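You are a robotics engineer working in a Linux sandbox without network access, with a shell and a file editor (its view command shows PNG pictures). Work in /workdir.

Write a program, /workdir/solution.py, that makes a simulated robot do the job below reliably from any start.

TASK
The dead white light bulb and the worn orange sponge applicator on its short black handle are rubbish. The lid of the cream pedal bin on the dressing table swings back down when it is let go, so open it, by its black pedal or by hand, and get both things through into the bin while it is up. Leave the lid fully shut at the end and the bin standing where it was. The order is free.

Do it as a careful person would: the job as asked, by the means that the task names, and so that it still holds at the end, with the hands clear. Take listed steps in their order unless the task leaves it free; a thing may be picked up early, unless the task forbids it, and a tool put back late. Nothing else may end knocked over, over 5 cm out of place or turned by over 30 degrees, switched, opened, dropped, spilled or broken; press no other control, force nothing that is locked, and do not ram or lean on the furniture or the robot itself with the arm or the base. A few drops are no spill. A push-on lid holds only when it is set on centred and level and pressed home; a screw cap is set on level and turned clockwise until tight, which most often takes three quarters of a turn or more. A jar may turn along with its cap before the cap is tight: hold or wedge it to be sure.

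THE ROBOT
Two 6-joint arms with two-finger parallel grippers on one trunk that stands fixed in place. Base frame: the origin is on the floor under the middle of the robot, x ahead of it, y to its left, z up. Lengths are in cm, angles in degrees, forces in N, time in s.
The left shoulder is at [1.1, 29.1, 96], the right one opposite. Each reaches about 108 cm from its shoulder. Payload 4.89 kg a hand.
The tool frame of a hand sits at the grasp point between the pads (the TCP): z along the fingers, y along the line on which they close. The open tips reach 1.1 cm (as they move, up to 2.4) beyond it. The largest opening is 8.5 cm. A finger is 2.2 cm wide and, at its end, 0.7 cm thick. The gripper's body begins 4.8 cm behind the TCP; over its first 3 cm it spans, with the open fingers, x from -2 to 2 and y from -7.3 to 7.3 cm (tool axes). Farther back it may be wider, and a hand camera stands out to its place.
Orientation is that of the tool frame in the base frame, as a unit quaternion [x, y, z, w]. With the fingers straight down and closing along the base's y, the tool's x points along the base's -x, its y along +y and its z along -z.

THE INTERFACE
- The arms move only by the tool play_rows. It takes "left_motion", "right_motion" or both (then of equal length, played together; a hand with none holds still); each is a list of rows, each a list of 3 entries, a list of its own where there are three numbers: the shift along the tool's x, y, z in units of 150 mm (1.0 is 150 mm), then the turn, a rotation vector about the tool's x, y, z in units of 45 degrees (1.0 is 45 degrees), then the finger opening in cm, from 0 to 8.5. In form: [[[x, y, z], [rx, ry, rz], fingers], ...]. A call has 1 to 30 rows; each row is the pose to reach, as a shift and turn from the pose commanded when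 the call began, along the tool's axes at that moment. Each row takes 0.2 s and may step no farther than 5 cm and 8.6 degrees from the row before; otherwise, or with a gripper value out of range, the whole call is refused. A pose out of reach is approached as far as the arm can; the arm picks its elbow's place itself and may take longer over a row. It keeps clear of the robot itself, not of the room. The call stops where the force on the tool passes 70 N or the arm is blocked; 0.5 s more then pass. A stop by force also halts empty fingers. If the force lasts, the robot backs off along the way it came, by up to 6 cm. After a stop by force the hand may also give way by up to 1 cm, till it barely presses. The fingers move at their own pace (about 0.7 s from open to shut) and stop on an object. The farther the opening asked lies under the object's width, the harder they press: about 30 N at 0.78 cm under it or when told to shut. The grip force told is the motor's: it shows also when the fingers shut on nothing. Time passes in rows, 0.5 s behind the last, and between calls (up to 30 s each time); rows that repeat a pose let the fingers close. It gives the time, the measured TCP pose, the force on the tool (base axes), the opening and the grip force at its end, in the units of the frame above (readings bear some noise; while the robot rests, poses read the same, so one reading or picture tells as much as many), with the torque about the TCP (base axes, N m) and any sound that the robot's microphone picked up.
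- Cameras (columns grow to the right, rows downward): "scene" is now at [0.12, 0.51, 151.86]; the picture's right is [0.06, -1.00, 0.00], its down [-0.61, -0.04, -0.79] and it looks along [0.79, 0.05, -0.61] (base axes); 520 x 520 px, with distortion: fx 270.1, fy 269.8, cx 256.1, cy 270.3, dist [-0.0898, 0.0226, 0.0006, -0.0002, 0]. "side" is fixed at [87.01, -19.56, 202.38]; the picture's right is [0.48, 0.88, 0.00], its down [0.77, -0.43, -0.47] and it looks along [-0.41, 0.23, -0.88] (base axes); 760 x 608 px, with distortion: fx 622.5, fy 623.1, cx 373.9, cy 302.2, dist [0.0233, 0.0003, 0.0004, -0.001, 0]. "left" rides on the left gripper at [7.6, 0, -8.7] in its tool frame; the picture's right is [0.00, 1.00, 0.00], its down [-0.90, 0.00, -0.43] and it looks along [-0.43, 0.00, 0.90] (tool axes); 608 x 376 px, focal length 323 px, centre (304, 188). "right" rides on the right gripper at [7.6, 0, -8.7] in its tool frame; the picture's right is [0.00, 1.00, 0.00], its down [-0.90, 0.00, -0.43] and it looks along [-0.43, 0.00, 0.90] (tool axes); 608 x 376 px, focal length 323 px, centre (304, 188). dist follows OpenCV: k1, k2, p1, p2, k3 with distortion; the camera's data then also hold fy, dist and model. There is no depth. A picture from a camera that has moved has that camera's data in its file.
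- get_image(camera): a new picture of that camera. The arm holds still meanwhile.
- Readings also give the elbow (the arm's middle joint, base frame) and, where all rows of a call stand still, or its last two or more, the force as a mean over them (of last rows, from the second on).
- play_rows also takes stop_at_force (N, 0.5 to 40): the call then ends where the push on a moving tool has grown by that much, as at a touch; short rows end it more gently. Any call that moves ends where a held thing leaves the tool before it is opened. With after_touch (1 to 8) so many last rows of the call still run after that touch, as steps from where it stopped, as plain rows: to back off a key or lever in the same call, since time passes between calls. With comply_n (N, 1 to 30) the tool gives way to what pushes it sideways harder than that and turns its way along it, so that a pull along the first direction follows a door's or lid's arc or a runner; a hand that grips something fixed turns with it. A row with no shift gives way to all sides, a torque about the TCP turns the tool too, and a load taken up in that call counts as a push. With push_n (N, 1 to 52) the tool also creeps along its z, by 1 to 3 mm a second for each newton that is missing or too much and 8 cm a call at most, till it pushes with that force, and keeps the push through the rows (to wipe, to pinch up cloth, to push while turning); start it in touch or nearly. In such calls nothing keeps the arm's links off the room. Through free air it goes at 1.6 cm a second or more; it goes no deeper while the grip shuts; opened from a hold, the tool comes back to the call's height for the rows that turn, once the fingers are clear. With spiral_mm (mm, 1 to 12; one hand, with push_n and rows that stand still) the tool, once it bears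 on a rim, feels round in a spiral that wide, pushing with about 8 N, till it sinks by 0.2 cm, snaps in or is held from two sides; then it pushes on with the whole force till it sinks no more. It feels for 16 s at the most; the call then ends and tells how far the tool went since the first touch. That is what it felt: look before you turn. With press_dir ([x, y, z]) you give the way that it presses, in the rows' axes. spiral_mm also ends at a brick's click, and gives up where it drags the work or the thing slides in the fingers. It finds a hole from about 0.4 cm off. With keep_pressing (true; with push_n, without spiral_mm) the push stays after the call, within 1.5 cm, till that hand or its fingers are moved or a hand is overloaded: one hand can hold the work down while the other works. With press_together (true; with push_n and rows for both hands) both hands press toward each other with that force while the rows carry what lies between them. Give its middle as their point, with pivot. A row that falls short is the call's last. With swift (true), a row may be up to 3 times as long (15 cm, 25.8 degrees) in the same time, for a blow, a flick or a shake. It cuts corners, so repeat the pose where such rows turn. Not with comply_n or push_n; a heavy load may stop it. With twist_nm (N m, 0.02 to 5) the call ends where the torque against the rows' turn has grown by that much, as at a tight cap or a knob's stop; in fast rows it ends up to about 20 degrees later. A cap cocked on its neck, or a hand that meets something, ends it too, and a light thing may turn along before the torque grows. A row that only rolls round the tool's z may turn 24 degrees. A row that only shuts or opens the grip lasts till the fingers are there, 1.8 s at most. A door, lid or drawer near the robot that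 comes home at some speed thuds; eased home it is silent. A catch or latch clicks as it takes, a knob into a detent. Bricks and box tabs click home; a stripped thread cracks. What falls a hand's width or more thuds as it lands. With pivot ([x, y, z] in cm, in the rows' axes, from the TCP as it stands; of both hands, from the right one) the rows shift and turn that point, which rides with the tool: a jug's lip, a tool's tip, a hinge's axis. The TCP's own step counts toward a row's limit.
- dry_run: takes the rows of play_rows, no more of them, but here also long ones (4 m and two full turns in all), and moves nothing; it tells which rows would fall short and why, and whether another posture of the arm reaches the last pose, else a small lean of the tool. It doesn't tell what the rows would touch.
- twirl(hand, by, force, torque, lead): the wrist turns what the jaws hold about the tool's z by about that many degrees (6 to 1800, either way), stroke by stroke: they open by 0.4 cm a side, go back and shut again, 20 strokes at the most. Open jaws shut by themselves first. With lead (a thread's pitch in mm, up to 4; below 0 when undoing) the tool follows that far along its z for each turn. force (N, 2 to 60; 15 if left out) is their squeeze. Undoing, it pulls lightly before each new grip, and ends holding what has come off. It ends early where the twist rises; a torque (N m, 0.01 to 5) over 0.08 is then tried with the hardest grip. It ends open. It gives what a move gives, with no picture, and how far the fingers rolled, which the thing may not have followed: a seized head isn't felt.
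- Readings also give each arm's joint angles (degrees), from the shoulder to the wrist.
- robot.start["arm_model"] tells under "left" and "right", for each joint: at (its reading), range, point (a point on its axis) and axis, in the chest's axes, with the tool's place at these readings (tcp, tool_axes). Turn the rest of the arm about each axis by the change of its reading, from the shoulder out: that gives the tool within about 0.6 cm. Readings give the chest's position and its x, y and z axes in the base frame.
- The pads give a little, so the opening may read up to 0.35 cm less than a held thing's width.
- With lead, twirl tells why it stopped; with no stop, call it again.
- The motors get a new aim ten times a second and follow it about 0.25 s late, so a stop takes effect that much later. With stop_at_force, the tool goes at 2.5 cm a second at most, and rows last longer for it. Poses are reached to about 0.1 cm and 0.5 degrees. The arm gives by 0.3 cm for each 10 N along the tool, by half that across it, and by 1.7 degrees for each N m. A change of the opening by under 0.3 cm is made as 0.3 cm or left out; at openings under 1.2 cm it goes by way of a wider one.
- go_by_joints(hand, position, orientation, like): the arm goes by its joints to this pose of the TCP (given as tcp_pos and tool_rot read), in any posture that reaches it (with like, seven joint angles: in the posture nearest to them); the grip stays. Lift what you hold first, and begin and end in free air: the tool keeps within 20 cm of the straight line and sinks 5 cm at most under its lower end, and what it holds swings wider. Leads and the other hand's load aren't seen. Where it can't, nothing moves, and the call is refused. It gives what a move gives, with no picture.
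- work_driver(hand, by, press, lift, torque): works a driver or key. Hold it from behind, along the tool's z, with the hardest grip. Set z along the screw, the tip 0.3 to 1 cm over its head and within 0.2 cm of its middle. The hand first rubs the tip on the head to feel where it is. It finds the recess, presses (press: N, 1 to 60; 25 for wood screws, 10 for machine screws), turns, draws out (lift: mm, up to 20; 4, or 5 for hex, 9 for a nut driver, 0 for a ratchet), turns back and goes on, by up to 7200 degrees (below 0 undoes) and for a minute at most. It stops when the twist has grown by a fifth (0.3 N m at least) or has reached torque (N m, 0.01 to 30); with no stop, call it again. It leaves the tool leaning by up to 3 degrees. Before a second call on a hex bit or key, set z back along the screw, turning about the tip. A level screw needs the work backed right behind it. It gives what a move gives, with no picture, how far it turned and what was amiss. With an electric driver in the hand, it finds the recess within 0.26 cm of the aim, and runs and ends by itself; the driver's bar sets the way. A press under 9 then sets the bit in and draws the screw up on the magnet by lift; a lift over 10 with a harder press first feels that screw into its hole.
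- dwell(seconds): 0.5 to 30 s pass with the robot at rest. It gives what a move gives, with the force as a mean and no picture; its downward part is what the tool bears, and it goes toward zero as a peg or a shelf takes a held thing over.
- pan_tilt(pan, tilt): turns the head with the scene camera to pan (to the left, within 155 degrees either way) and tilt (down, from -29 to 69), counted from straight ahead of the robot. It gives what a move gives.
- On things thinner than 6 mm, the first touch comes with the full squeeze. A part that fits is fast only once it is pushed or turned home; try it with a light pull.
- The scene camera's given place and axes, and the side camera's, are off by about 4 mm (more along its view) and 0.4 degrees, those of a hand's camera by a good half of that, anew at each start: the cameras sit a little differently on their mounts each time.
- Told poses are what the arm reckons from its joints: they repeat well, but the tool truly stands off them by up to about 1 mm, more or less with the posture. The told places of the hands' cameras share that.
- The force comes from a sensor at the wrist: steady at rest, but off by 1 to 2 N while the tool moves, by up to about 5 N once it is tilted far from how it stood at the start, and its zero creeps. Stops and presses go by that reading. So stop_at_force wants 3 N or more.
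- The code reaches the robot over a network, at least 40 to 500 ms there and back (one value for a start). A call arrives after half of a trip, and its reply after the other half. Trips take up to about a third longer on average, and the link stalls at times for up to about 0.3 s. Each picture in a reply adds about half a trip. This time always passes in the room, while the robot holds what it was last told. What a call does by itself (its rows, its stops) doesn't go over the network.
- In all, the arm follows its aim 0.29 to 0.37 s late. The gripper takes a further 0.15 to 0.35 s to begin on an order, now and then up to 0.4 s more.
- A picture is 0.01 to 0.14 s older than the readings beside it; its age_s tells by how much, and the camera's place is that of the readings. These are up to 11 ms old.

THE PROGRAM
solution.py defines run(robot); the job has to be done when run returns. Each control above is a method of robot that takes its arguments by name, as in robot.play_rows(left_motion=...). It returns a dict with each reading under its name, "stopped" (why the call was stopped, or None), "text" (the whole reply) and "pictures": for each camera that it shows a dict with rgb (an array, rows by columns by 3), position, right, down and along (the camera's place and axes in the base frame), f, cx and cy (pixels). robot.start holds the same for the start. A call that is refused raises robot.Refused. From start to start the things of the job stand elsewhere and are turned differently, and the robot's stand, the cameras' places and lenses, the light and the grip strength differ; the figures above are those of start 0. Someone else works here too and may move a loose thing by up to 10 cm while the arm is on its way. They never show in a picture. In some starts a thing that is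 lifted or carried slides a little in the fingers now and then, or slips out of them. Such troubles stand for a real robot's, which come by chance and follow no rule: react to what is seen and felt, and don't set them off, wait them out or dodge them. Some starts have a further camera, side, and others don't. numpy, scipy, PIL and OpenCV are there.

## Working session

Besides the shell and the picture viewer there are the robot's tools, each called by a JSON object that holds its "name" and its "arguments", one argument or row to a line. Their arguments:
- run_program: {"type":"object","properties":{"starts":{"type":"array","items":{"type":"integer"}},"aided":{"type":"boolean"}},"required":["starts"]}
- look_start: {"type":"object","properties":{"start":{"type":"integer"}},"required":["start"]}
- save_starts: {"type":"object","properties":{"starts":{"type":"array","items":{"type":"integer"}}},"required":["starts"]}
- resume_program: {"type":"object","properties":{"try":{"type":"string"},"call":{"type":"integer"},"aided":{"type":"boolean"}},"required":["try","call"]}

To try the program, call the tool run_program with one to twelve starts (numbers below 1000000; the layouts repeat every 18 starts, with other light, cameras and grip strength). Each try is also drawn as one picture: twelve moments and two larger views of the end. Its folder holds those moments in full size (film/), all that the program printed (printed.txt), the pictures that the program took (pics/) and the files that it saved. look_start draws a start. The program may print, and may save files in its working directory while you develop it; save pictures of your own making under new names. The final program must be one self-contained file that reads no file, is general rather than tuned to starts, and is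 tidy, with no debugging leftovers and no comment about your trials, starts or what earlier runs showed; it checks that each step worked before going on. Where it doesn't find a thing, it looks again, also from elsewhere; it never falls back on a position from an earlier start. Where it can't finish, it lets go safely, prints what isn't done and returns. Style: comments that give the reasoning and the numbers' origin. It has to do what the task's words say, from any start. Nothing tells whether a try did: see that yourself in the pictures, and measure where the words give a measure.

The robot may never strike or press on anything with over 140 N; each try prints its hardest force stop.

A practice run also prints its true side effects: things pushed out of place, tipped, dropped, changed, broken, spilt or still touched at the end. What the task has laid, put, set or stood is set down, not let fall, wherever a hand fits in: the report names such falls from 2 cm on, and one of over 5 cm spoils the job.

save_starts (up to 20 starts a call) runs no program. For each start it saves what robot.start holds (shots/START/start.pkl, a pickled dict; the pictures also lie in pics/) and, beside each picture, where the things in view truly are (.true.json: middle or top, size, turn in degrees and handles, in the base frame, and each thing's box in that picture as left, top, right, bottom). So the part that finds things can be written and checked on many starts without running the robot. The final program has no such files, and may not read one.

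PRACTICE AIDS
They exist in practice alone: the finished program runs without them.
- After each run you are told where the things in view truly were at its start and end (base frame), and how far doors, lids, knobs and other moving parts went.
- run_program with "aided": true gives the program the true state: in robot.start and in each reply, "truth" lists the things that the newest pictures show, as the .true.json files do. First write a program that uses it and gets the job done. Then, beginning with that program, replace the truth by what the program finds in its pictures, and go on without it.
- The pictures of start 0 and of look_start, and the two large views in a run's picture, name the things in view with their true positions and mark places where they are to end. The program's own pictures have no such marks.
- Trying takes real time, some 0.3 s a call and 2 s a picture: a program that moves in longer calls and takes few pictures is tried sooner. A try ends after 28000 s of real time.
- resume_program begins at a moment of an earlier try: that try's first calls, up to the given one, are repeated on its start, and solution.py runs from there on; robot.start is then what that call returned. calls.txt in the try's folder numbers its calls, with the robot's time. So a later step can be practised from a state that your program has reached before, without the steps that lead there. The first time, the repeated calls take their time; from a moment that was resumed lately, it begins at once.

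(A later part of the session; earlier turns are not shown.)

{"name": "run_program", "arguments": {
  "starts": [54,55,56]
}}

```text
start 54: the program ran to its end; ended at 146 s after 75 calls; force stops 0; side effects: none; picture: runs/008_start54/film.png
truly, at the start (base frame, cm): pedal bin lid middle [63.6, 6.1, 112.3], turned to -0.0 degrees (shut 0.0, open 94.0); sponge applicator middle [59.4, -18.2, 79.1], turned 148.0 degrees; pedal bin middle [63.6, 6.0, 93.2], turned -169.0 degrees; warm white light bulb middle [60.5, -28.4, 81.2], turned 90.0 degrees
truly, at the end (base frame, cm): pedal bin lid middle [63.6, 6.1, 112.3], turned to -0.0 degrees (shut 0.0, open 94.0); sponge applicator middle [57.3, 10.4, 80.0], turned 175.0 degrees; pedal bin middle [63.6, 6.0, 93.2], turned -169.0 degrees; warm white light bulb middle [69.4, 7.1, 80.8], turned 89.0 degrees
truly, parts that move: pedal bin lid turns from 0 (shut) to 94 (open) degrees: -0 at the start, -0 to 68.2 on the way, -0 at the end; pedal turns from 0 (shut) to 6 (open) degrees: -0 at the start, -0 to 6.5 on the way, -0 at the end; silver hair clip arm turns from 0 (shut) to 24 (open) degrees: -0 at the start, -0 to -0 on the way, -0 at the end; gold hair clip arm turns from 0 (shut) to 24 (open) degrees: -0 at the start, -0 to -0 on the way, -0 at the end; black hair clip arm turns from 0 (shut) to 24 (open) degrees: -0 at the start, -0 to -0 on the way, -0 at the end; palette lid turns from 0 (shut) to 135 (open) degrees: -0 at the start, -0 to -0 on the way, -0 at the end; mirror head turns from 0 (shut) to 180 (open) degrees: -0 at the start, -0 to -0 on the way, -0 at the end; mirror light knob turns from 0 (shut) to 120 (open) degrees: 0 at the start, 0 to 0 on the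 way, 0 at the end
#bin [0.72 0.55 0.66] [0.69 0.72 0.68]
#bin [0.67] [0.65]
#pedal 3.0400000000000063 10.6
#mouth -1.0668564
#cand light bulb [([60.7, -28.2, 78.8], 1, 0.56), ([76.6, -39.7, 78.9], 0, 0.34), ([54.8, -73.9, 78.9], 0, 0.32)]
#cand light bulb [([60.8, -28.2, 78.8], 1, 0.72), ([74.1, -28.1, 78.9], 0, 0.24), ([74.7, -31.3, 78.9], 0, 0.2)]
#cand sponge applicator [([59.4, -18.2, 80.4], -1, 0.84), ([60.0, -21.4, 77.8], 0, 0.2), ([71.9, -37.4, 77.8], 0, 0.16)]
#hover [ 60.8 -28.2  78.8] 0.77
#grip 2.69 30.6
#carry [ 60.83 -28.21  99.28] 2.69 None
#release [ -4.   1. 113.] [ 0.71 -0.   -0.71]
#carry [ 51.91 -14.92 125.  ] 2.69 None
#carry [ 45.65  -9.47 125.  ] 2.69 None
#carry [ 47.11  -0.13 125.02] 2.69 None
#carry [ 51.94   5.97 125.05] 2.69 None
#carry [ 50.64   7.34 122.12] 2.69 None
#pedal 3.049999999999997 11.1
#carry [ 55.16   7.3  117.61] 2.69 None
#carry [ 59.73   7.25 113.03] 2.69 None
#open heard: thud
#cand sponge applicator [([59.4, -18.1, 80.4], -1, 0.89), ([61.1, -16.5, 77.8], 0, 0.53), ([40.8, -17.0, 77.8], 0, 0.37)]
#cand sponge applicator [([59.3, -18.0, 80.4], -1, 0.9), ([63.8, -9.5, 77.8], 0, 0.1), ([45.9, -16.3, 80.4], -1, 0.06)]
#hover [ 59.5 -18.   80.4] 0.84
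#grip 3.39 28.3
#carry [ 59.51 -18.03  92.72] 3.39 None
#release [ -6.  -1. 113.] [ 0.55 -0.15 -0.82]
#carry [ 52.07 -14.79  92.73] 3.39 None
#carry [ 47.13  -0.25 117.46] 3.39 None
#carry [ 51.99   5.98 117.36] 3.39 None
#carry [ 55.13   5.69 117.35] 3.39 None
#pedal 3.049999999999997 10.299999999999999
#carry [ 58.08   5.02 112.94] 3.39 None
#open heard: thud
#bin [0.68] [0.61]
#mouth 0.3048525
Both things are in the bin.

start 55: the program ran to its end; ended at 174 s after 75 calls; force stops 0; side effects: none; picture: runs/008_start55/film.png
truly, at the start (base frame, cm): pedal bin lid middle [65.9, 10.9, 112.3], turned to -0.0 degrees (shut 0.0, open 94.0); sponge applicator middle [57.1, -53.1, 79.1], turned -118.0 degrees; pedal bin middle [65.9, 10.8, 93.2], turned -162.0 degrees; warm white light bulb middle [57.0, -39.7, 81.2], turned 86.0 degrees
truly, at the end (base frame, cm): pedal bin lid middle [65.9, 10.9, 112.3], turned to -0.0 degrees (shut 0.0, open 94.0); sponge applicator middle [62.8, 5.8, 80.0], turned 31.0 degrees; pedal bin middle [65.9, 10.8, 93.2], turned -162.0 degrees; warm white light bulb middle [71.3, 13.2, 80.8], turned 69.0 degrees
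truly, parts that move: pedal bin lid turns from 0 (shut) to 94 (open) degrees: -0 at the start, -0 to 68.2 on the way, -0 at the end; pedal turns from 0 (shut) to 6 (open) degrees: -0 at the start, -0 to 6.5 on the way, -0 at the end; silver hair clip arm turns from 0 (shut) to 24 (open) degrees: -0 at the start, -0 to -0 on the way, -0 at the end; gold hair clip arm turns from 0 (shut) to 24 (open) degrees: -0 at the start, -0 to -0 on the way, -0 at the end; palette lid turns from 0 (shut) to 135 (open) degrees: -0 at the start, -0 to -0 on the way, -0 at the end; mirror light knob turns from 0 (shut) to 120 (open) degrees: 0 at the start, 0 to 0 on the way, 0 at the end
#bin [0.8  0.75 0.74] [0.75 0.88 0.8 ]
#bin [0.74] [0.61]
#pedal 3.010000000000005 12.3
#mouth -1.0597119
#cand light bulb [([56.8, -39.9, 78.8], 1, 0.72), ([76.9, -50.0, 78.9], 0, 0.37), ([37.1, -25.8, 78.9], 0, 0.29)]
#cand light bulb [([56.8, -39.7, 78.8], 1, 0.71), ([46.5, -43.9, 78.9], 0, 0.22), ([46.4, -29.4, 78.9], 0, 0.21)]
#cand sponge applicator [([56.8, -53.1, 80.4], -1, 0.69), ([53.0, -51.3, 77.8], 0, 0.2), ([42.3, -48.4, 77.8], 0, 0.11)]
#hover [ 56.8 -39.7  78.8] 0.83
#grip 2.81 32.2
#carry [ 56.88 -39.75  99.31] 2.75 None
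#release [ -5.   3. 115.] [ 0.26 -0.   -0.97]
#carry [ 53.82 -10.1  118.04] 2.75 None
#carry [ 49.1    4.59 124.94] 2.75 None
#carry [ 54.78  14.79 125.05] 2.75 None
#carry [ 58.49  13.37 124.09] 2.75 None
#pedal 3.0200000000000102 12.7
#carry [ 60.91  13.26 114.96] 2.75 None
#open heard: thud
#cand sponge applicator [([56.7, -53.2, 80.4], -1, 0.9), ([58.1, -54.8, 77.8], 0, 0.71), ([40.5, -23.8, 77.8], 0, 0.37)]
#cand sponge applicator [([56.7, -53.2, 80.4], -1, 0.9), ([51.8, -53.5, 77.8], 0, 0.2), ([41.9, -45.9, 80.4], -1, 0.08)]
#hover [ 56.8 -53.2  80.4] 0.84
#grip 3.44 31.9
#carry [ 56.78 -53.22  92.83] 3.44 None
#release [ -4.   1. 113.] [ 0.42 -0.   -0.91]
#carry [54.15 -9.95 92.85] 3.44 None
#carry [ 52.22  -0.96 117.55] 3.44 None
#carry [ 49.11   4.63 117.49] 3.44 None
#carry [ 53.97  10.72 117.58] 3.44 None
#carry [ 59.47  11.47 117.45] 3.44 None
#pedal 3.0200000000000102 12.4
#carry [ 61.61  11.39 113.  ] 3.44 None
#open heard: thud
#bin [0.69] [0.63]
#mouth 0.21039772
Both things are in the bin.

start 56: the program ran to its end; ended at 177 s after 73 calls; force stops 0; side effects: none; picture: runs/008_start56/film.png
truly, at the start (base frame, cm): pedal bin lid middle [57.4, 14.0, 112.3], turned to -0.0 degrees (shut 0.0, open 94.0); sponge applicator middle [43.7, -36.1, 79.1], turned 76.0 degrees; pedal bin middle [57.5, 13.9, 93.2], turned -140.0 degrees; warm white light bulb middle [62.7, -21.3, 81.2], turned -157.0 degrees
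truly, at the end (base frame, cm): pedal bin lid middle [57.4, 14.0, 112.3], turned to -0.0 degrees (shut 0.0, open 94.0); sponge applicator middle [57.6, 19.3, 80.0], turned 152.0 degrees; pedal bin middle [57.5, 13.9, 93.2], turned -140.0 degrees; warm white light bulb middle [63.4, 11.9, 80.8], turned -110.0 degrees
truly, parts that move: pedal bin lid turns from 0 (shut) to 94 (open) degrees: -0 at the start, -0 to 68.2 on the way, -0 at the end; pedal turns from 0 (shut) to 6 (open) degrees: -0 at the start, -0 to 6.5 on the way, -0 at the end; mirror light knob turns from 0 (shut) to 120 (open) degrees: 0 at the start, 0 to 0 on the way, 0 at the end; mirror head turns from 0 (shut) to 180 (open) degrees: -0 at the start, -0 to -0 on the way, -0 at the end; palette lid turns from 0 (shut) to 135 (open) degrees: -0 at the start, -0 to -0 on the way, -0 at the end
#bin [ 0.14 -0.09  0.78] [0.65 0.37 0.8 ]
#bin [0.81] [0.53]
#pedal 3.030000000000001 15.4
#mouth -1.4770961
#cand light bulb [([62.5, -21.5, 78.8], 1, 0.67), ([71.3, -44.9, 78.9], 0, 0.39), ([68.8, -33.1, 78.9], 0, 0.39)]
#cand light bulb [([62.4, -21.4, 78.8], 1, 0.76), ([68.5, -32.7, 78.9], 0, 0.23), ([75.3, -15.9, 78.9], 0, 0.19)]
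#cand sponge applicator [([57.7, -22.0, 77.8], 0, 0.12), ([72.1, -22.4, 77.8], 0, 0.09), ([64.1, -23.1, 77.8], 0, 0.09)]
#hover [ 62.4 -21.4  78.8] 0.83
#grip 2.65 38.8
#carry [ 62.44 -21.33  99.24] 2.65 None
#release [ -3.   0. 111.] [ 0.41  0.11 -0.91]
#carry [ 45.84  -7.02 123.66] 2.65 None
#carry [ 46.5    9.66 125.06] 2.65 None
#carry [ 49.25  12.55 123.67] 2.65 None
#pedal 3.030000000000001 14.7
#carry [ 52.11  13.36 117.28] 2.65 None
#carry [ 54.96  14.09 111.  ] 2.65 None
#open heard: thud
#cand sponge applicator [([43.3, -36.0, 80.4], -1, 0.9), ([84.1, -20.9, 77.8], 0, 0.32), ([73.0, -44.8, 77.8], 0, 0.28)]
#cand sponge applicator [([43.2, -36.2, 80.4], -1, 0.9), ([33.4, -23.0, 77.8], 0, 0.34), ([33.5, -27.9, 77.8], 0, 0.3)]
#hover [ 43.3 -36.2  80.4] 0.86
#grip 3.4 39.3
#carry [ 43.31 -36.2   92.75] 3.4 None
#release [ -3.   0. 111.] [ 0.41  0.11 -0.91]
#carry [ 44.     2.28 117.41] 3.4 None
#carry [ 46.45   9.71 117.44] 3.33 None
#carry [ 51.97  13.25 117.55] 3.33 None
#pedal 3.030000000000001 14.6
#carry [ 54.99  14.14 111.04] 3.33 None
#open heard: thud
#bin [0.78] [0.59]
#mouth 0.26705933
Both things are in the bin.
```

View /workdir/runs/008_start54/film.png

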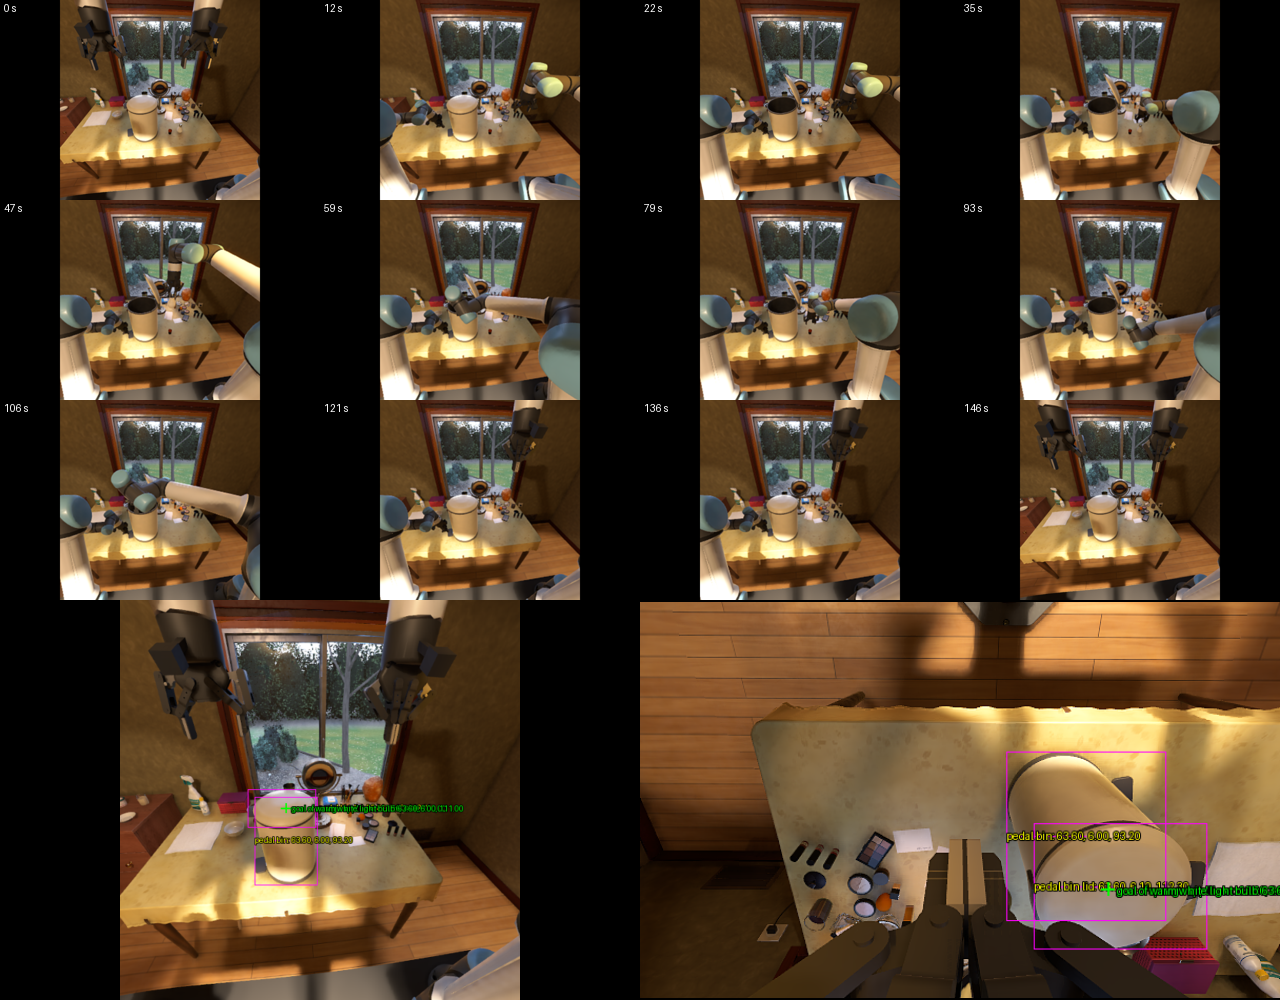

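{"name": "run_program", "arguments": {
  "starts": [57,58,59,60,61,62,63,64]
}}

```text
start 57: the program ran to its end; ended at 148 s after 73 calls; force stops 0; side effects: none; picture: runs/009_start57/film.png
truly, at the start (base frame, cm): pedal bin lid middle [60.0, 8.9, 112.3], turned to -0.0 degrees (shut 0.0, open 94.0); sponge applicator middle [47.9, -39.1, 79.1], turned -48.0 degrees; pedal bin middle [60.1, 8.9, 93.2], turned -124.0 degrees; warm white light bulb middle [60.5, -42.0, 81.2], turned 108.0 degrees
truly, at the end (base frame, cm): pedal bin lid middle [60.0, 8.9, 112.3], turned to -0.0 degrees (shut 0.0, open 94.0); sponge applicator middle [58.1, 7.8, 81.5], turned -5.0 degrees; pedal bin middle [60.1, 8.9, 93.2], turned -124.0 degrees; warm white light bulb middle [62.3, 14.8, 80.8], turned -159.0 degrees
truly, parts that move: pedal bin lid turns from 0 (shut) to 94 (open) degrees: -0 at the start, -0 to 68.2 on the way, -0 at the end; pedal turns from 0 (shut) to 6 (open) degrees: -0 at the start, -0 to 6.5 on the way, -0 at the end; palette lid turns from 0 (shut) to 135 (open) degrees: -0 at the start, -0 to -0 on the way, -0 at the end; mirror head turns from 0 (shut) to 180 (open) degrees: -0 at the start, -0 to -0 on the way, -0 at the end; silver hair clip arm turns from 0 (shut) to 24 (open) degrees: -0 at the start, -0 to -0 on the way, -0 at the end
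#bin [-0.33  0.53  0.73] [0.58 0.85 0.79]
#bin [0.73] [0.61]
#pedal 3.039999999999992 13.3
#mouth -1.1155128
#cand light bulb [([60.6, -42.1, 78.8], 1, 0.6), ([72.1, -45.1, 78.9], 0, 0.37), ([69.4, -33.5, 78.9], 0, 0.34)]
#cand light bulb [([60.7, -42.1, 78.8], 1, 0.64), ([71.0, -45.6, 78.9], 0, 0.36), ([67.9, -51.8, 78.9], 0, 0.21)]
#cand sponge applicator [([47.9, -39.2, 80.4], -1, 0.86), ([66.7, -44.4, 77.8], 0, 0.24), ([70.1, -49.7, 77.8], 0, 0.22)]
#hover [ 60.7 -42.1  78.8] 0.66
#grip 2.81 23.9
#carry [ 60.69 -42.11  99.28] 2.81 None
#release [  2.  -1. 109.] [ 0.42 -0.   -0.91]
#carry [ 51.09  -6.6  123.53] 2.81 None
#carry [ 51.     1.27 123.61] 2.81 None
#carry [ 55.08   7.84 123.57] 2.81 None
#pedal 3.039999999999992 13.3
#carry [ 58.58   7.86 116.09] 2.81 None
#carry [ 61.85   7.82 109.04] 2.81 None
#open heard: thud
#cand sponge applicator [([47.9, -39.1, 80.4], -1, 0.82), ([84.7, -21.2, 77.8], 0, 0.28), ([72.6, -44.6, 77.8], 0, 0.27)]
#cand sponge applicator [([47.9, -39.2, 80.4], -1, 0.89), ([35.0, -31.3, 77.8], 0, 0.23), ([35.0, -24.7, 77.8], 0, 0.19)]
#hover [ 47.9 -39.2  80.4] 0.85
#grip 3.52 23.6
#carry [ 47.91 -39.17  92.75] 3.52 None
#release [ -1.  -2. 109.] [ 0.26 -0.   -0.97]
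#carry [ 51.52  -6.59 117.64] 3.52 None
#carry [ 51.14   1.27 117.75] 3.52 None
#carry [ 56.69   7.38 117.61] 3.52 None
#pedal 3.039999999999992 13.5
#carry [ 59.13   7.3  109.05] 3.52 None
#open heard: thud
#bin [0.65] [0.53]
#mouth 0.21921301
Both things are in the bin.

start 58: the program ran to its end; ended at 174 s after 85 calls; force stops 0; side effects: none; picture: runs/009_start58/film.png
truly, at the start (base frame, cm): pedal bin lid middle [69.3, 3.1, 112.3], turned to -0.0 degrees (shut 0.0, open 94.0); sponge applicator middle [56.3, -27.1, 79.1], turned 177.0 degrees; pedal bin middle [69.4, 3.0, 93.2], turned -144.0 degrees; warm white light bulb middle [57.4, -36.4, 81.2], turned -89.0 degrees
truly, at the end (base frame, cm): pedal bin lid middle [69.3, 3.1, 112.3], turned to -0.0 degrees (shut 0.0, open 94.0); sponge applicator middle [68.0, -5.0, 80.0], turned -157.0 degrees; pedal bin middle [69.4, 3.0, 93.2], turned -144.0 degrees; warm white light bulb middle [68.1, 2.3, 80.8], turned 58.0 degrees
truly, parts that move: pedal bin lid turns from 0 (shut) to 94 (open) degrees: -0 at the start, -0 to 68.2 on the way, -0 at the end; pedal turns from 0 (shut) to 6 (open) degrees: -0 at the start, -0 to 6.5 on the way, -0 at the end; silver hair clip arm turns from 0 (shut) to 24 (open) degrees: -0 at the start, -0 to -0 on the way, -0 at the end; mirror light knob turns from 0 (shut) to 120 (open) degrees: 0 at the start, 0 to 0 on the way, 0 at the end; gold hair clip arm turns from 0 (shut) to 24 (open) degrees: -0 at the start, -0 to -0 on the way, -0 at the end; palette lid turns from 0 (shut) to 135 (open) degrees: -0 at the start, -0 to -0 on the way, -0 at the end; mirror head turns from 0 (shut) to 180 (open) degrees: -0 at the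 start, -0 to -0 on the way, -0 at the end
#bin [0.05 0.58 0.42] [0.5  0.79 0.48]
#bin [0.77] [0.61]
#pedal 3.0799999999999983 16.0
#mouth -1.0290124
#cand light bulb [([57.9, -36.2, 78.8], 1, 0.63), ([76.7, -40.1, 78.9], 0, 0.44), ([52.5, -0.7, 78.8], 1, 0.27)]
#cand light bulb [([57.8, -36.2, 78.8], 1, 0.67), ([48.4, -36.4, 78.9], 0, 0.21), ([52.8, -36.4, 78.9], 0, 0.21)]
#cand sponge applicator [([56.4, -27.0, 80.4], -1, 0.87), ([53.3, -27.6, 77.8], 0, 0.19), ([72.0, -38.7, 77.8], 0, 0.17)]
#hover [ 58.  -35.6  78.8] 0.01
#cand sponge applicator [([56.5, -27.0, 80.4], -1, 0.86), ([40.8, -22.5, 77.8], 0, 0.35), ([40.9, -18.1, 77.8], 0, 0.34)]
#cand sponge applicator [([56.5, -26.9, 80.4], -1, 0.88), ([45.4, -17.9, 77.8], 0, 0.12), ([43.0, -36.6, 77.8], 0, 0.09)]
#cand light bulb [([65.5, -30.4, 78.9], 0, 0.55), ([45.3, -12.8, 78.9], 0, 0.22), ([47.0, -28.5, 78.9], 0, 0.21)]
#hover [ 56.5 -26.9  80.4] 0.83
#grip 3.4 30.8
#carry [ 56.56 -26.86  92.75] 3.4 None
#release [ -3.   1. 109.] [ 0.25  0.07 -0.97]
#carry [ 57.15 -17.53 117.71] 3.4 None
#carry [ 57.99  -0.82 117.67] 3.4 None
#carry [ 64.2    3.19 117.58] 3.4 None
#pedal 3.0799999999999983 16.099999999999998
#carry [ 66.48   3.72 109.09] 3.4 None
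#open heard: thud
#cand light bulb [([65.4, -30.3, 78.9], 0, 0.59), ([74.5, -28.8, 78.9], 0, 0.32), ([46.3, -12.7, 78.9], 0, 0.27)]
#cand light bulb [([65.2, -30.3, 78.9], 0, 0.69), ([76.6, -39.4, 78.9], 0, 0.27), ([74.0, -32.3, 78.9], 0, 0.26)]
#hover [ 65.  -30.1  78.9] 0.67
#grip 5.75 30.2
#carry [ 65.07 -30.09  96.59] 5.75 None
#release [ -1.   2. 113.] [ 0.42 -0.   -0.91]
#carry [ 55.44  -8.22 120.82] 5.75 None
#carry [ 57.3    3.24 120.97] 5.75 None
#carry [ 64.4    4.89 121.02] 5.75 None
#pedal 3.0799999999999983 16.2
#carry [ 68.12   4.85 112.96] 5.75 None
#open heard: thud
#bin [0.74] [0.59]
#mouth 0.18271112
Both things are in the bin.

start 59: the program ran to its end; ended at 166 s after 83 calls; force stops 0; side effects: none; picture: runs/009_start59/film.png
truly, at the start (base frame, cm): pedal bin lid middle [62.6, 18.5, 112.3], turned to -0.0 degrees (shut 0.0, open 94.0); sponge applicator middle [52.6, -22.2, 79.1], turned -7.0 degrees; pedal bin middle [62.7, 18.5, 93.2], turned -100.0 degrees; warm white light bulb middle [64.9, -24.0, 81.2], turned -78.0 degrees
truly, at the end (base frame, cm): pedal bin lid middle [62.6, 18.5, 112.3], turned to -0.0 degrees (shut 0.0, open 94.0); sponge applicator middle [69.3, 21.6, 80.7], turned -38.0 degrees; pedal bin middle [62.7, 18.5, 93.2], turned -100.0 degrees; warm white light bulb middle [63.6, 19.8, 83.6], turned -43.0 degrees
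truly, parts that move: pedal bin lid turns from 0 (shut) to 94 (open) degrees: -0 at the start, -0 to 68.2 on the way, -0 at the end; pedal turns from 0 (shut) to 6 (open) degrees: -0 at the start, -0 to 6.5 on the way, -0 at the end; palette lid turns from 0 (shut) to 135 (open) degrees: -0 at the start, -0 to -0 on the way, -0 at the end; mirror light knob turns from 0 (shut) to 120 (open) degrees: 0 at the start, 0 to 0 on the way, 0 at the end; mirror head turns from 0 (shut) to 180 (open) degrees: -0 at the start, -0 to -0 on the way, -0 at the end
#bin [0.12 0.47 0.68] [0.68 0.71 0.77]
#bin [0.77] [0.58]
#pedal 2.980000000000004 12.1
#mouth -1.1212308
#cand light bulb [([65.1, -23.7, 78.8], 1, 0.55), ([74.1, -28.5, 78.9], 0, 0.35), ([45.2, -11.5, 78.9], 0, 0.31)]
#cand light bulb [([65.1, -23.8, 78.8], 1, 0.71), ([74.4, -28.6, 78.9], 0, 0.26), ([77.2, -28.1, 78.9], 0, 0.21)]
#cand sponge applicator [([52.6, -22.0, 80.4], -1, 0.82), ([60.5, -24.6, 77.8], 0, 0.11), ([67.4, -24.3, 80.4], -1, 0.09)]
#hover [ 65.1 -23.8  78.8] 0.75
#grip 2.64 34.2
#carry [ 65.15 -23.83  99.23] 2.64 None
#release [  0.   0. 109.] [ 0.25  0.07 -0.97]
#carry [ 60.02   0.79 124.04] 2.64 None
#carry [ 59.39  17.49 124.07] 2.64 None
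#pedal 2.980000000000004 12.0
#carry [ 61.3   17.95 116.52] 2.64 None
#carry [ 63.27  18.42 108.97] 2.64 None
#open heard: thud
#cand sponge applicator [([52.6, -22.0, 80.4], -1, 0.84), ([40.8, -13.7, 77.8], 0, 0.39), ([40.6, -10.8, 77.8], 0, 0.38)]
#cand sponge applicator [([52.6, -22.0, 80.4], -1, 0.88), ([40.1, -15.0, 77.8], 0, 0.37), ([39.8, -18.3, 77.8], 0, 0.35)]
#hover [ 52.6 -22.   80.4] 0.85
#cand sponge applicator [([54.1, -16.2, 80.4], -1, 0.84), ([40.5, -17.5, 77.8], 0, 0.38), ([40.5, -10.7, 77.8], 0, 0.38)]
#cand sponge applicator [([54.1, -16.2, 80.4], -1, 0.89), ([40.5, -16.8, 77.8], 0, 0.32), ([40.5, -12.7, 77.8], 0, 0.28)]
#hover [ 54.1 -16.2  80.4] 0.85
#grip 3.4 33.6
#carry [ 54.17 -16.19  92.68] 3.4 None
#release [  2.   2. 101.] [ 0.3   0.3  -0.91]
#carry [ 54.21   2.74 117.65] 3.4 None
#carry [ 60.18  14.61 117.46] 3.4 None
#pedal 2.8700000000000045 3.7
#carry [ 62.98  17.36 109.06] 3.4 None
#carry [ 65.58  20.08 101.04] 3.4 None
#open heard: thud
#bin [0.77] [0.52]
#mouth -0.296566
Both things are in the bin.

start 60: the program ran to its end; ended at 174 s after 74 calls; force stops 0; side effects: none; picture: runs/009_start60/film.png
truly, at the start (base frame, cm): pedal bin lid middle [72.8, 4.1, 112.3], turned to -0.0 degrees (shut 0.0, open 94.0); sponge applicator middle [60.1, -22.9, 79.1], turned -99.0 degrees; pedal bin middle [72.9, 4.0, 93.2], turned -136.0 degrees; warm white light bulb middle [60.4, -42.0, 81.2], turned -164.0 degrees
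truly, at the end (base frame, cm): pedal bin lid middle [72.8, 4.1, 112.3], turned to -0.0 degrees (shut 0.0, open 94.0); sponge applicator middle [64.9, 1.2, 80.0], turned -80.0 degrees; pedal bin middle [72.9, 4.0, 93.2], turned -136.0 degrees; warm white light bulb middle [72.8, 10.2, 80.8], turned 170.0 degrees
truly, parts that move: pedal bin lid turns from 0 (shut) to 94 (open) degrees: -0 at the start, -0 to 68.2 on the way, -0 at the end; pedal turns from 0 (shut) to 6 (open) degrees: -0 at the start, -0 to 6.5 on the way, -0 at the end; silver hair clip arm turns from 0 (shut) to 24 (open) degrees: -0 at the start, -0 to -0 on the way, -0 at the end; palette lid turns from 0 (shut) to 135 (open) degrees: -0 at the start, -0 to -0 on the way, -0 at the end; mirror head turns from 0 (shut) to 180 (open) degrees: -0 at the start, -0 to -0 on the way, -0 at the end; mirror light knob turns from 0 (shut) to 120 (open) degrees: 0 at the start, 0 to 0 on the way, 0 at the end
#bin [0.77 0.62 0.6 ] [0.67 0.84 0.58]
#bin [0.74] [0.56]
#pedal 3.059999999999988 15.3
#mouth -1.083179
#cand light bulb [([60.9, -42.0, 78.8], 1, 0.62), ([51.7, -1.6, 78.9], 0, 0.3), ([84.8, -51.9, 78.9], 0, 0.21)]
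#cand light bulb [([60.9, -41.9, 78.8], 1, 0.68), ([52.1, -50.8, 78.9], 0, 0.22), ([51.6, -29.5, 78.9], 0, 0.21)]
#cand sponge applicator [([50.1, -32.4, 77.8], 0, 0.14), ([46.1, -40.6, 80.4], -1, 0.1), ([47.8, -53.6, 77.8], 0, 0.1)]
#hover [ 60.8 -41.9  78.8] 0.74
#grip 2.73 23.6
#carry [ 60.77 -41.84  99.26] 2.73 None
#release [ -0.  -3. 109.] [ 0.41 -0.11 -0.91]
#carry [ 61.09 -16.81 123.65] 2.73 None
#carry [ 62.11  -0.14 125.03] 2.73 None
#carry [ 66.44   3.   123.58] 2.73 None
#pedal 3.059999999999988 15.6
#carry [ 69.9    1.99 116.06] 2.69 None
#carry [ 73.11   1.08 109.05] 2.69 None
#open heard: thud
#cand sponge applicator [([60.3, -22.9, 80.4], -1, 0.9), ([62.0, -21.5, 77.8], 0, 0.54), ([44.6, -21.7, 77.8], 0, 0.3)]
#cand sponge applicator [([60.3, -22.8, 80.4], -1, 0.89), ([46.1, -22.3, 77.8], 0, 0.29), ([46.0, -17.9, 77.8], 0, 0.29)]
#hover [ 60.3 -22.7  80.4] 0.84
#grip 3.44 23.9
#carry [ 60.27 -22.74  92.75] 3.44 None
#release [ -1.  -1. 109.] [ 0.26 -0.   -0.97]
#carry [ 59.34  -7.53 117.61] 3.44 None
#carry [ 69.41   2.72 117.68] 3.44 None
#pedal 3.059999999999988 15.9
#carry [ 71.82   2.65 108.93] 3.44 None
#open heard: thud
#bin [0.81] [0.57]
#mouth 0.18391132
Both things are in the bin.

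start 61: the program ran to its end; ended at 402 s after 246 calls; force stops 0; side effects: none; picture: runs/009_start61/film.png
truly, at the start (base frame, cm): pedal bin lid middle [63.5, -1.9, 112.3], turned to -0.0 degrees (shut 0.0, open 94.0); sponge applicator middle [43.1, -26.6, 79.1], turned -49.0 degrees; pedal bin middle [63.6, -1.9, 93.2], turned -100.0 degrees; warm white light bulb middle [53.4, -46.6, 81.2], turned 1.0 degrees
truly, at the end (base frame, cm): pedal bin lid middle [63.5, -1.9, 112.3], turned to -0.0 degrees (shut 0.0, open 94.0); sponge applicator middle [52.7, -32.4, 77.6], turned -71.0 degrees; pedal bin middle [63.6, -1.9, 93.2], turned -100.0 degrees; warm white light bulb middle [69.5, -1.1, 80.8], turned 65.0 degrees
truly, parts that move: pedal bin lid turns from 0 (shut) to 94 (open) degrees: -0 at the start, -0 to 68.2 on the way, -0 at the end; pedal turns from 0 (shut) to 6 (open) degrees: -0 at the start, -0 to 6.5 on the way, -0 at the end; palette lid turns from 0 (shut) to 135 (open) degrees: -0 at the start, -0 to -0 on the way, -0 at the end; mirror head turns from 0 (shut) to 180 (open) degrees: -0 at the start, -0 to -0 on the way, -0 at the end; mirror light knob turns from 0 (shut) to 120 (open) degrees: 0 at the start, 0 to 0 on the way, 0 at the end; silver hair clip arm turns from 0 (shut) to 24 (open) degrees: -0 at the start, -0 to -0 on the way, -0 at the end; gold hair clip arm turns from 0 (shut) to 24 (open) degrees: -0 at the start, -0 to -0 on the way, -0 at the end; black hair clip arm turns from 0 (shut) to 24 (open) degrees: -0 at the start, -0 to -0 on the way, -0 at the end
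]
#cand sponge applicator [([53.7, -31.7, 77.8], 0, 0.32), ([84.8, -25.8, 77.8], 0, 0.3), ([72.6, -66.9, 77.8], 0, 0.24)]
#cand sponge applicator [([53.9, -32.2, 77.8], 0, 0.9), ([75.8, -53.3, 77.8], 0, 0.32), ([84.7, -25.9, 77.8], 0, 0.29)]
#cand sponge applicator [([53.8, -32.2, 77.8], 0, 0.58), ([50.4, -35.3, 77.8], 0, 0.32), ([43.4, -27.9, 77.8], 0, 0.08)]
#cand sponge applicator [([42.3, 18.0, 77.8], 0, 0.21), ([46.8, 16.2, 77.8], 0, 0.18), ([39.1, 18.9, 77.8], 0, 0.17)]
#cand sponge applicator [([53.8, -32.0, 77.8], 0, 0.85), ([82.9, -70.1, 77.8], 0, 0.37), ([72.4, -49.2, 77.8], 0, 0.26)]
#cand sponge applicator [([53.6, -32.1, 77.8], 0, 0.56), ([48.8, -33.2, 77.8], 0, 0.23), ([64.5, -17.6, 77.8], 0, 0.11)]
#cand sponge applicator [([53.6, -32.1, 77.8], 0, 0.61), ([33.8, 3.2, 77.8], 0, 0.42), ([33.7, -17.0, 77.8], 0, 0.41)]
#cand sponge applicator [([53.7, -32.2, 77.8], 0, 0.56), ([48.7, -33.0, 77.8], 0, 0.24), ([64.2, -17.5, 77.8], 0, 0.11)]
#cand sponge applicator [([53.8, -32.0, 77.8], 0, 0.37), ([84.3, -25.9, 77.8], 0, 0.27), ([81.6, -50.5, 77.8], 0, 0.21)]
#cand sponge applicator [([53.8, -32.0, 77.8], 0, 0.91), ([75.8, -53.3, 77.8], 0, 0.34), ([84.7, -25.9, 77.8], 0, 0.31)]
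#cand sponge applicator [([53.6, -32.1, 77.8], 0, 0.53), ([48.7, -32.8, 77.8], 0, 0.23), ([64.4, -17.7, 77.8], 0, 0.1)]
#cand sponge applicator [([42.4, 17.9, 77.8], 0, 0.21), ([38.8, 6.4, 77.8], 0, 0.2), ([39.8, 18.8, 77.8], 0, 0.18)]
#cand sponge applicator [([53.8, -32.0, 77.8], 0, 0.84), ([72.4, -49.3, 77.8], 0, 0.26), ([36.9, -31.4, 77.8], 0, 0.21)]
#cand sponge applicator [([53.6, -32.0, 77.8], 0, 0.51), ([50.9, -35.5, 77.8], 0, 0.33), ([48.7, -32.3, 77.8], 0, 0.22)]
#cand sponge applicator [([53.5, -32.0, 77.8], 0, 0.6), ([33.8, 2.9, 77.8], 0, 0.41), ([33.6, -16.9, 77.8], 0, 0.41)]
#cand sponge applicator [([53.7, -32.1, 77.8], 0, 0.56), ([50.7, -35.5, 77.8], 0, 0.3), ([48.7, -32.6, 77.8], 0, 0.22)]
#cand sponge applicator [([53.8, -32.0, 77.8], 0, 0.38), ([84.5, -26.0, 77.8], 0, 0.3), ([34.3, -35.7, 77.8], 0, 0.08)]
#cand sponge applicator [([53.9, -32.2, 77.8], 0, 0.9), ([73.8, -49.4, 77.8], 0, 0.32), ([75.8, -53.3, 77.8], 0, 0.31)]
#cand sponge applicator [([53.7, -32.2, 77.8], 0, 0.57), ([48.7, -32.6, 77.8], 0, 0.23), ([64.5, -17.7, 77.8], 0, 0.11)]
#cand sponge applicator [([38.8, 6.4, 77.8], 0, 0.22), ([42.2, 17.8, 77.8], 0, 0.21), ([39.6, 18.8, 77.8], 0, 0.19)]
#bin [0.8] [0.65]
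#mouth -0.29524946
Not done: the sponge applicator wasn't seen to go into the bin.

start 62: the program ran to its end; ended at 158 s after 73 calls; force stops 0; side effects: none; picture: runs/009_start62/film.png
truly, at the start (base frame, cm): pedal bin lid middle [67.6, 12.4, 112.3], turned to -0.0 degrees (shut 0.0, open 94.0); sponge applicator middle [60.6, -11.6, 79.1], turned -23.0 degrees; pedal bin middle [67.7, 12.3, 93.2], turned -142.0 degrees; warm white light bulb middle [59.8, -27.2, 81.2], turned 150.0 degrees
truly, at the end (base frame, cm): pedal bin lid middle [67.6, 12.4, 112.3], turned to -0.0 degrees (shut 0.0, open 94.0); sponge applicator middle [61.9, 17.6, 80.0], turned 5.0 degrees; pedal bin middle [67.7, 12.3, 93.2], turned -142.0 degrees; warm white light bulb middle [74.0, 10.0, 80.8], turned 69.0 degrees
truly, parts that move: pedal bin lid turns from 0 (shut) to 94 (open) degrees: -0 at the start, -0 to 68.2 on the way, -0 at the end; pedal turns from 0 (shut) to 6 (open) degrees: -0 at the start, -0 to 6.5 on the way, -0 at the end; palette lid turns from 0 (shut) to 135 (open) degrees: -0 at the start, -0 to -0 on the way, -0 at the end; mirror light knob turns from 0 (shut) to 120 (open) degrees: 0 at the start, 0 to 0 on the way, 0 at the end
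#bin [0.66 0.73 0.77] [0.79 0.75 0.78]
#bin [0.81] [0.55]
#pedal 2.980000000000004 13.399999999999999
#mouth -1.1011925
#cand light bulb [([59.7, -27.3, 78.8], 1, 0.62), ([51.8, 3.0, 78.9], 0, 0.28), ([43.1, -5.9, 78.9], 0, 0.28)]
#cand light bulb [([59.7, -27.3, 78.9], 1, 0.69), ([51.8, -37.8, 78.9], 0, 0.26), ([45.8, -40.1, 78.9], 0, 0.23)]
#cand sponge applicator [([59.8, -12.4, 80.4], -1, 0.33), ([45.5, -20.4, 77.8], 0, 0.3), ([45.7, -24.9, 77.8], 0, 0.24)]
#hover [ 59.7 -27.3  78.9] 0.7
#grip 2.64 21.7
#carry [ 59.68 -27.37  99.24] 2.64 None
#release [ -2.  -1. 111.] [ 0.42 -0.   -0.91]
#carry [ 55.7   -9.07 123.54] 2.64 None
#carry [ 56.47   7.63 125.12] 2.64 None
#carry [ 60.28  10.56 123.56] 2.64 None
#pedal 2.980000000000004 12.799999999999999
#carry [ 63.22  10.57 117.27] 2.64 None
#carry [ 66.15  10.59 110.97] 2.64 None
#open heard: thud
#cand sponge applicator [([60.2, -12.1, 80.4], -1, 0.89), ([44.3, -19.5, 77.8], 0, 0.3), ([44.2, -3.3, 77.8], 0, 0.28)]
#cand sponge applicator [([60.3, -11.8, 80.4], -1, 0.9), ([45.8, -15.3, 77.8], 0, 0.29), ([45.9, -3.4, 77.8], 0, 0.23)]
#hover [ 60.4 -11.7  80.4] 0.88
#grip 3.53 21.5
#carry [ 60.47 -11.73  92.77] 3.53 None
#release [  0.   0. 111.] [ 0.41  0.11 -0.91]
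#carry [ 60.46 -11.72  92.77] 3.53 None
#carry [ 58.8   -3.9  117.56] 3.53 None
#carry [ 56.51   7.67 117.57] 3.53 None
#carry [ 64.77  11.   117.53] 3.53 None
#pedal 2.980000000000004 13.799999999999999
#carry [ 67.84  11.69 111.02] 3.53 None
#open heard: thud
#bin [0.83] [0.55]
#mouth 0.19587517
Both things are in the bin.

start 63: the program ran to its end; ended at 168 s after 76 calls; force stops 0; side effects: none; picture: runs/009_start63/film.png
truly, at the start (base frame, cm): pedal bin lid middle [61.5, 8.4, 112.3], turned to -0.0 degrees (shut 0.0, open 94.0); sponge applicator middle [66.6, -29.5, 79.1], turned -118.0 degrees; pedal bin middle [61.5, 8.3, 93.2], turned -167.0 degrees; warm white light bulb middle [56.6, -40.6, 81.2], turned 37.0 degrees
truly, at the end (base frame, cm): pedal bin lid middle [61.5, 8.4, 112.3], turned to -0.0 degrees (shut 0.0, open 94.0); sponge applicator middle [52.8, 6.3, 80.0], turned -39.0 degrees; pedal bin middle [61.5, 8.3, 93.2], turned -167.0 degrees; warm white light bulb middle [60.7, 10.0, 83.6], turned 76.0 degrees
truly, parts that move: pedal bin lid turns from 0 (shut) to 94 (open) degrees: -0 at the start, -0 to 68.2 on the way, -0 at the end; pedal turns from 0 (shut) to 6 (open) degrees: -0 at the start, -0 to 6.5 on the way, -0 at the end; silver hair clip arm turns from 0 (shut) to 24 (open) degrees: -0 at the start, -0 to -0 on the way, -0 at the end; palette lid turns from 0 (shut) to 135 (open) degrees: -0 at the start, -0 to -0 on the way, -0 at the end; mirror light knob turns from 0 (shut) to 120 (open) degrees: 0 at the start, 0 to 0 on the way, 0 at the end; mirror head turns from 0 (shut) to 180 (open) degrees: -0 at the start, -0 to -0 on the way, -0 at the end
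#bin [0.67 0.53 0.44] [0.82 0.37 0.67]
#bin [0.71] [0.63]
#pedal 3.0600000000000023 12.4
#mouth -1.0800002
#cand light bulb [([57.0, -40.5, 78.8], 1, 0.74), ([76.7, -49.5, 78.9], 0, 0.4), ([74.4, -38.2, 78.9], 0, 0.36)]
#cand light bulb [([56.9, -40.7, 78.8], 1, 0.74), ([47.0, -44.7, 78.9], 0, 0.21), ([47.5, -36.5, 78.9], 0, 0.21)]
#cand sponge applicator [([66.4, -29.7, 80.4], -1, 0.67), ([69.1, -28.1, 77.8], 0, 0.61), ([42.6, -49.7, 80.4], -1, 0.08)]
#hover [ 56.8 -40.7  78.8] 0.81
#grip 2.81 41.5
#carry [ 56.85 -40.61  99.29] 2.81 None
#release [ -4.   1. 115.] [ 0.71 -0.   -0.71]
#carry [ 49.24 -12.64 125.04] 2.75 None
#carry [ 42.79  -7.2  125.02] 2.65 None
#carry [ 44.39   2.14 124.96] 2.65 None
#carry [ 49.24   8.25 125.01] 2.65 None
#carry [ 49.82   9.33 122.18] 2.65 None
#pedal 3.0600000000000023 12.8
#carry [ 56.98   9.47 114.94] 2.65 None
#open heard: thud
#cand sponge applicator [([66.7, -29.5, 80.4], -1, 0.92), ([69.1, -28.7, 77.8], 0, 0.55), ([40.9, -23.5, 77.8], 0, 0.39)]
#cand sponge applicator [([66.7, -29.5, 80.4], -1, 0.9), ([76.6, -29.4, 77.8], 0, 0.14), ([77.8, -26.7, 77.8], 0, 0.07)]
#hover [ 66.7 -29.5  80.4] 0.86
#grip 3.44 41.4
#carry [ 66.75 -29.4   92.73] 3.44 None
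#release [ -5.   3. 115.] [ 0.25  0.07 -0.97]
#carry [ 49.33 -12.44 124.99] 3.44 None
#carry [ 47.41  -3.37 134.95] 3.44 None
#carry [ 49.29   8.27 135.02] 3.44 None
#carry [ 49.99  12.43 125.04] 3.44 None
#carry [ 55.77  11.12 117.72] 3.44 None
#pedal 3.0600000000000023 12.7
#carry [ 56.52  11.34 114.99] 3.44 None
#open heard: thud
#bin [0.72] [0.6]
#mouth 0.29557514
Both things are in the bin.

start 64: the program ran to its end; ended at 181 s after 75 calls; force stops 0; side effects: none; picture: runs/009_start64/film.png
truly, at the start (base frame, cm): pedal bin lid middle [71.4, 19.7, 112.3], turned to -0.0 degrees (shut 0.0, open 94.0); sponge applicator middle [61.0, -42.4, 79.1], turned 48.0 degrees; pedal bin middle [71.4, 19.6, 93.2], turned -173.0 degrees; warm white light bulb middle [52.6, -7.9, 81.2], turned -90.0 degrees
truly, at the end (base frame, cm): pedal bin lid middle [71.4, 19.7, 112.3], turned to -0.0 degrees (shut 0.0, open 94.0); sponge applicator middle [62.9, 19.0, 80.0], turned -63.0 degrees; pedal bin middle [71.4, 19.6, 93.2], turned -173.0 degrees; warm white light bulb middle [69.3, 25.3, 80.8], turned 21.0 degrees
truly, parts that move: pedal bin lid turns from 0 (shut) to 94 (open) degrees: -0 at the start, -0 to 68.2 on the way, -0 at the end; pedal turns from 0 (shut) to 6 (open) degrees: -0 at the start, -0 to 6.5 on the way, -0 at the end; silver hair clip arm turns from 0 (shut) to 24 (open) degrees: -0 at the start, -0 to -0 on the way, -0 at the end; gold hair clip arm turns from 0 (shut) to 24 (open) degrees: -0 at the start, -0 to -0 on the way, -0 at the end; black hair clip arm turns from 0 (shut) to 24 (open) degrees: -0 at the start, -0 to -0 on the way, -0 at the end; palette lid turns from 0 (shut) to 135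 (open) degrees: -0 at the start, -0 to -0 on the way, -0 at the end; mirror light knob turns from 0 (shut) to 120 (open) degrees: 0 at the start, 0 to 0 on the way, 0 at the end
#bin [0.45 0.57 0.43] [0.53 0.77 0.58]
#bin [0.76] [0.57]
#pedal 3.0800000000000125 14.3
#mouth -1.1113801
#cand light bulb [([52.6, -8.0, 78.8], 1, 0.57), ([81.5, -39.9, 78.9], 0, 0.31), ([36.0, -13.6, 78.9], 0, 0.28)]
#cand light bulb [([52.7, -8.0, 78.9], 1, 0.72), ([40.4, -3.6, 78.9], 0, 0.32), ([45.7, -11.6, 78.9], 0, 0.3)]
#cand sponge applicator [([43.1, 0.7, 77.8], 0, 0.18), ([43.0, 3.8, 77.8], 0, 0.15), ([39.5, -8.8, 77.8], 0, 0.15)]
#hover [52.6 -8.  78.9] 0.69
#grip 2.69 29.9
#carry [52.64 -7.91 99.28] 2.69 None
#release [ -6.  -1. 115.] [ 0.68 -0.18 -0.71]
#carry [ 53.08   4.05 117.97] 2.69 None
#carry [ 53.53  19.53 124.99] 2.69 None
#carry [ 58.75  20.45 122.15] 2.69 None
#pedal 3.0800000000000125 14.8
#carry [ 65.52  18.71 114.98] 2.69 None
#open heard: thud
#cand sponge applicator [([60.9, -42.3, 80.4], -1, 0.72), ([62.5, -43.5, 77.8], 0, 0.51), ([44.3, -13.3, 77.8], 0, 0.28)]
#cand sponge applicator [([60.9, -42.4, 80.4], -1, 0.89), ([57.9, -42.7, 77.8], 0, 0.18), ([49.7, -27.4, 77.8], 0, 0.07)]
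#hover [ 60.9 -42.4  80.4] 0.86
#grip 3.39 30.0
#carry [ 60.83 -42.5   92.7 ] 3.39 None
#release [ -6.   1. 113.] [ 0.57 -0.   -0.82]
#carry [59.55 -1.19 92.82] 3.39 None
#carry [ 54.62  13.31 117.33] 3.39 None
#carry [ 59.52  19.46 117.32] 3.39 None
#carry [ 62.28  20.65 117.33] 3.39 None
#pedal 3.0800000000000125 13.9
#carry [ 65.23  20.63 113.05] 3.39 None
#open heard: thud
#bin [0.78] [0.55]
#mouth 0.3439622
Both things are in the bin.
```

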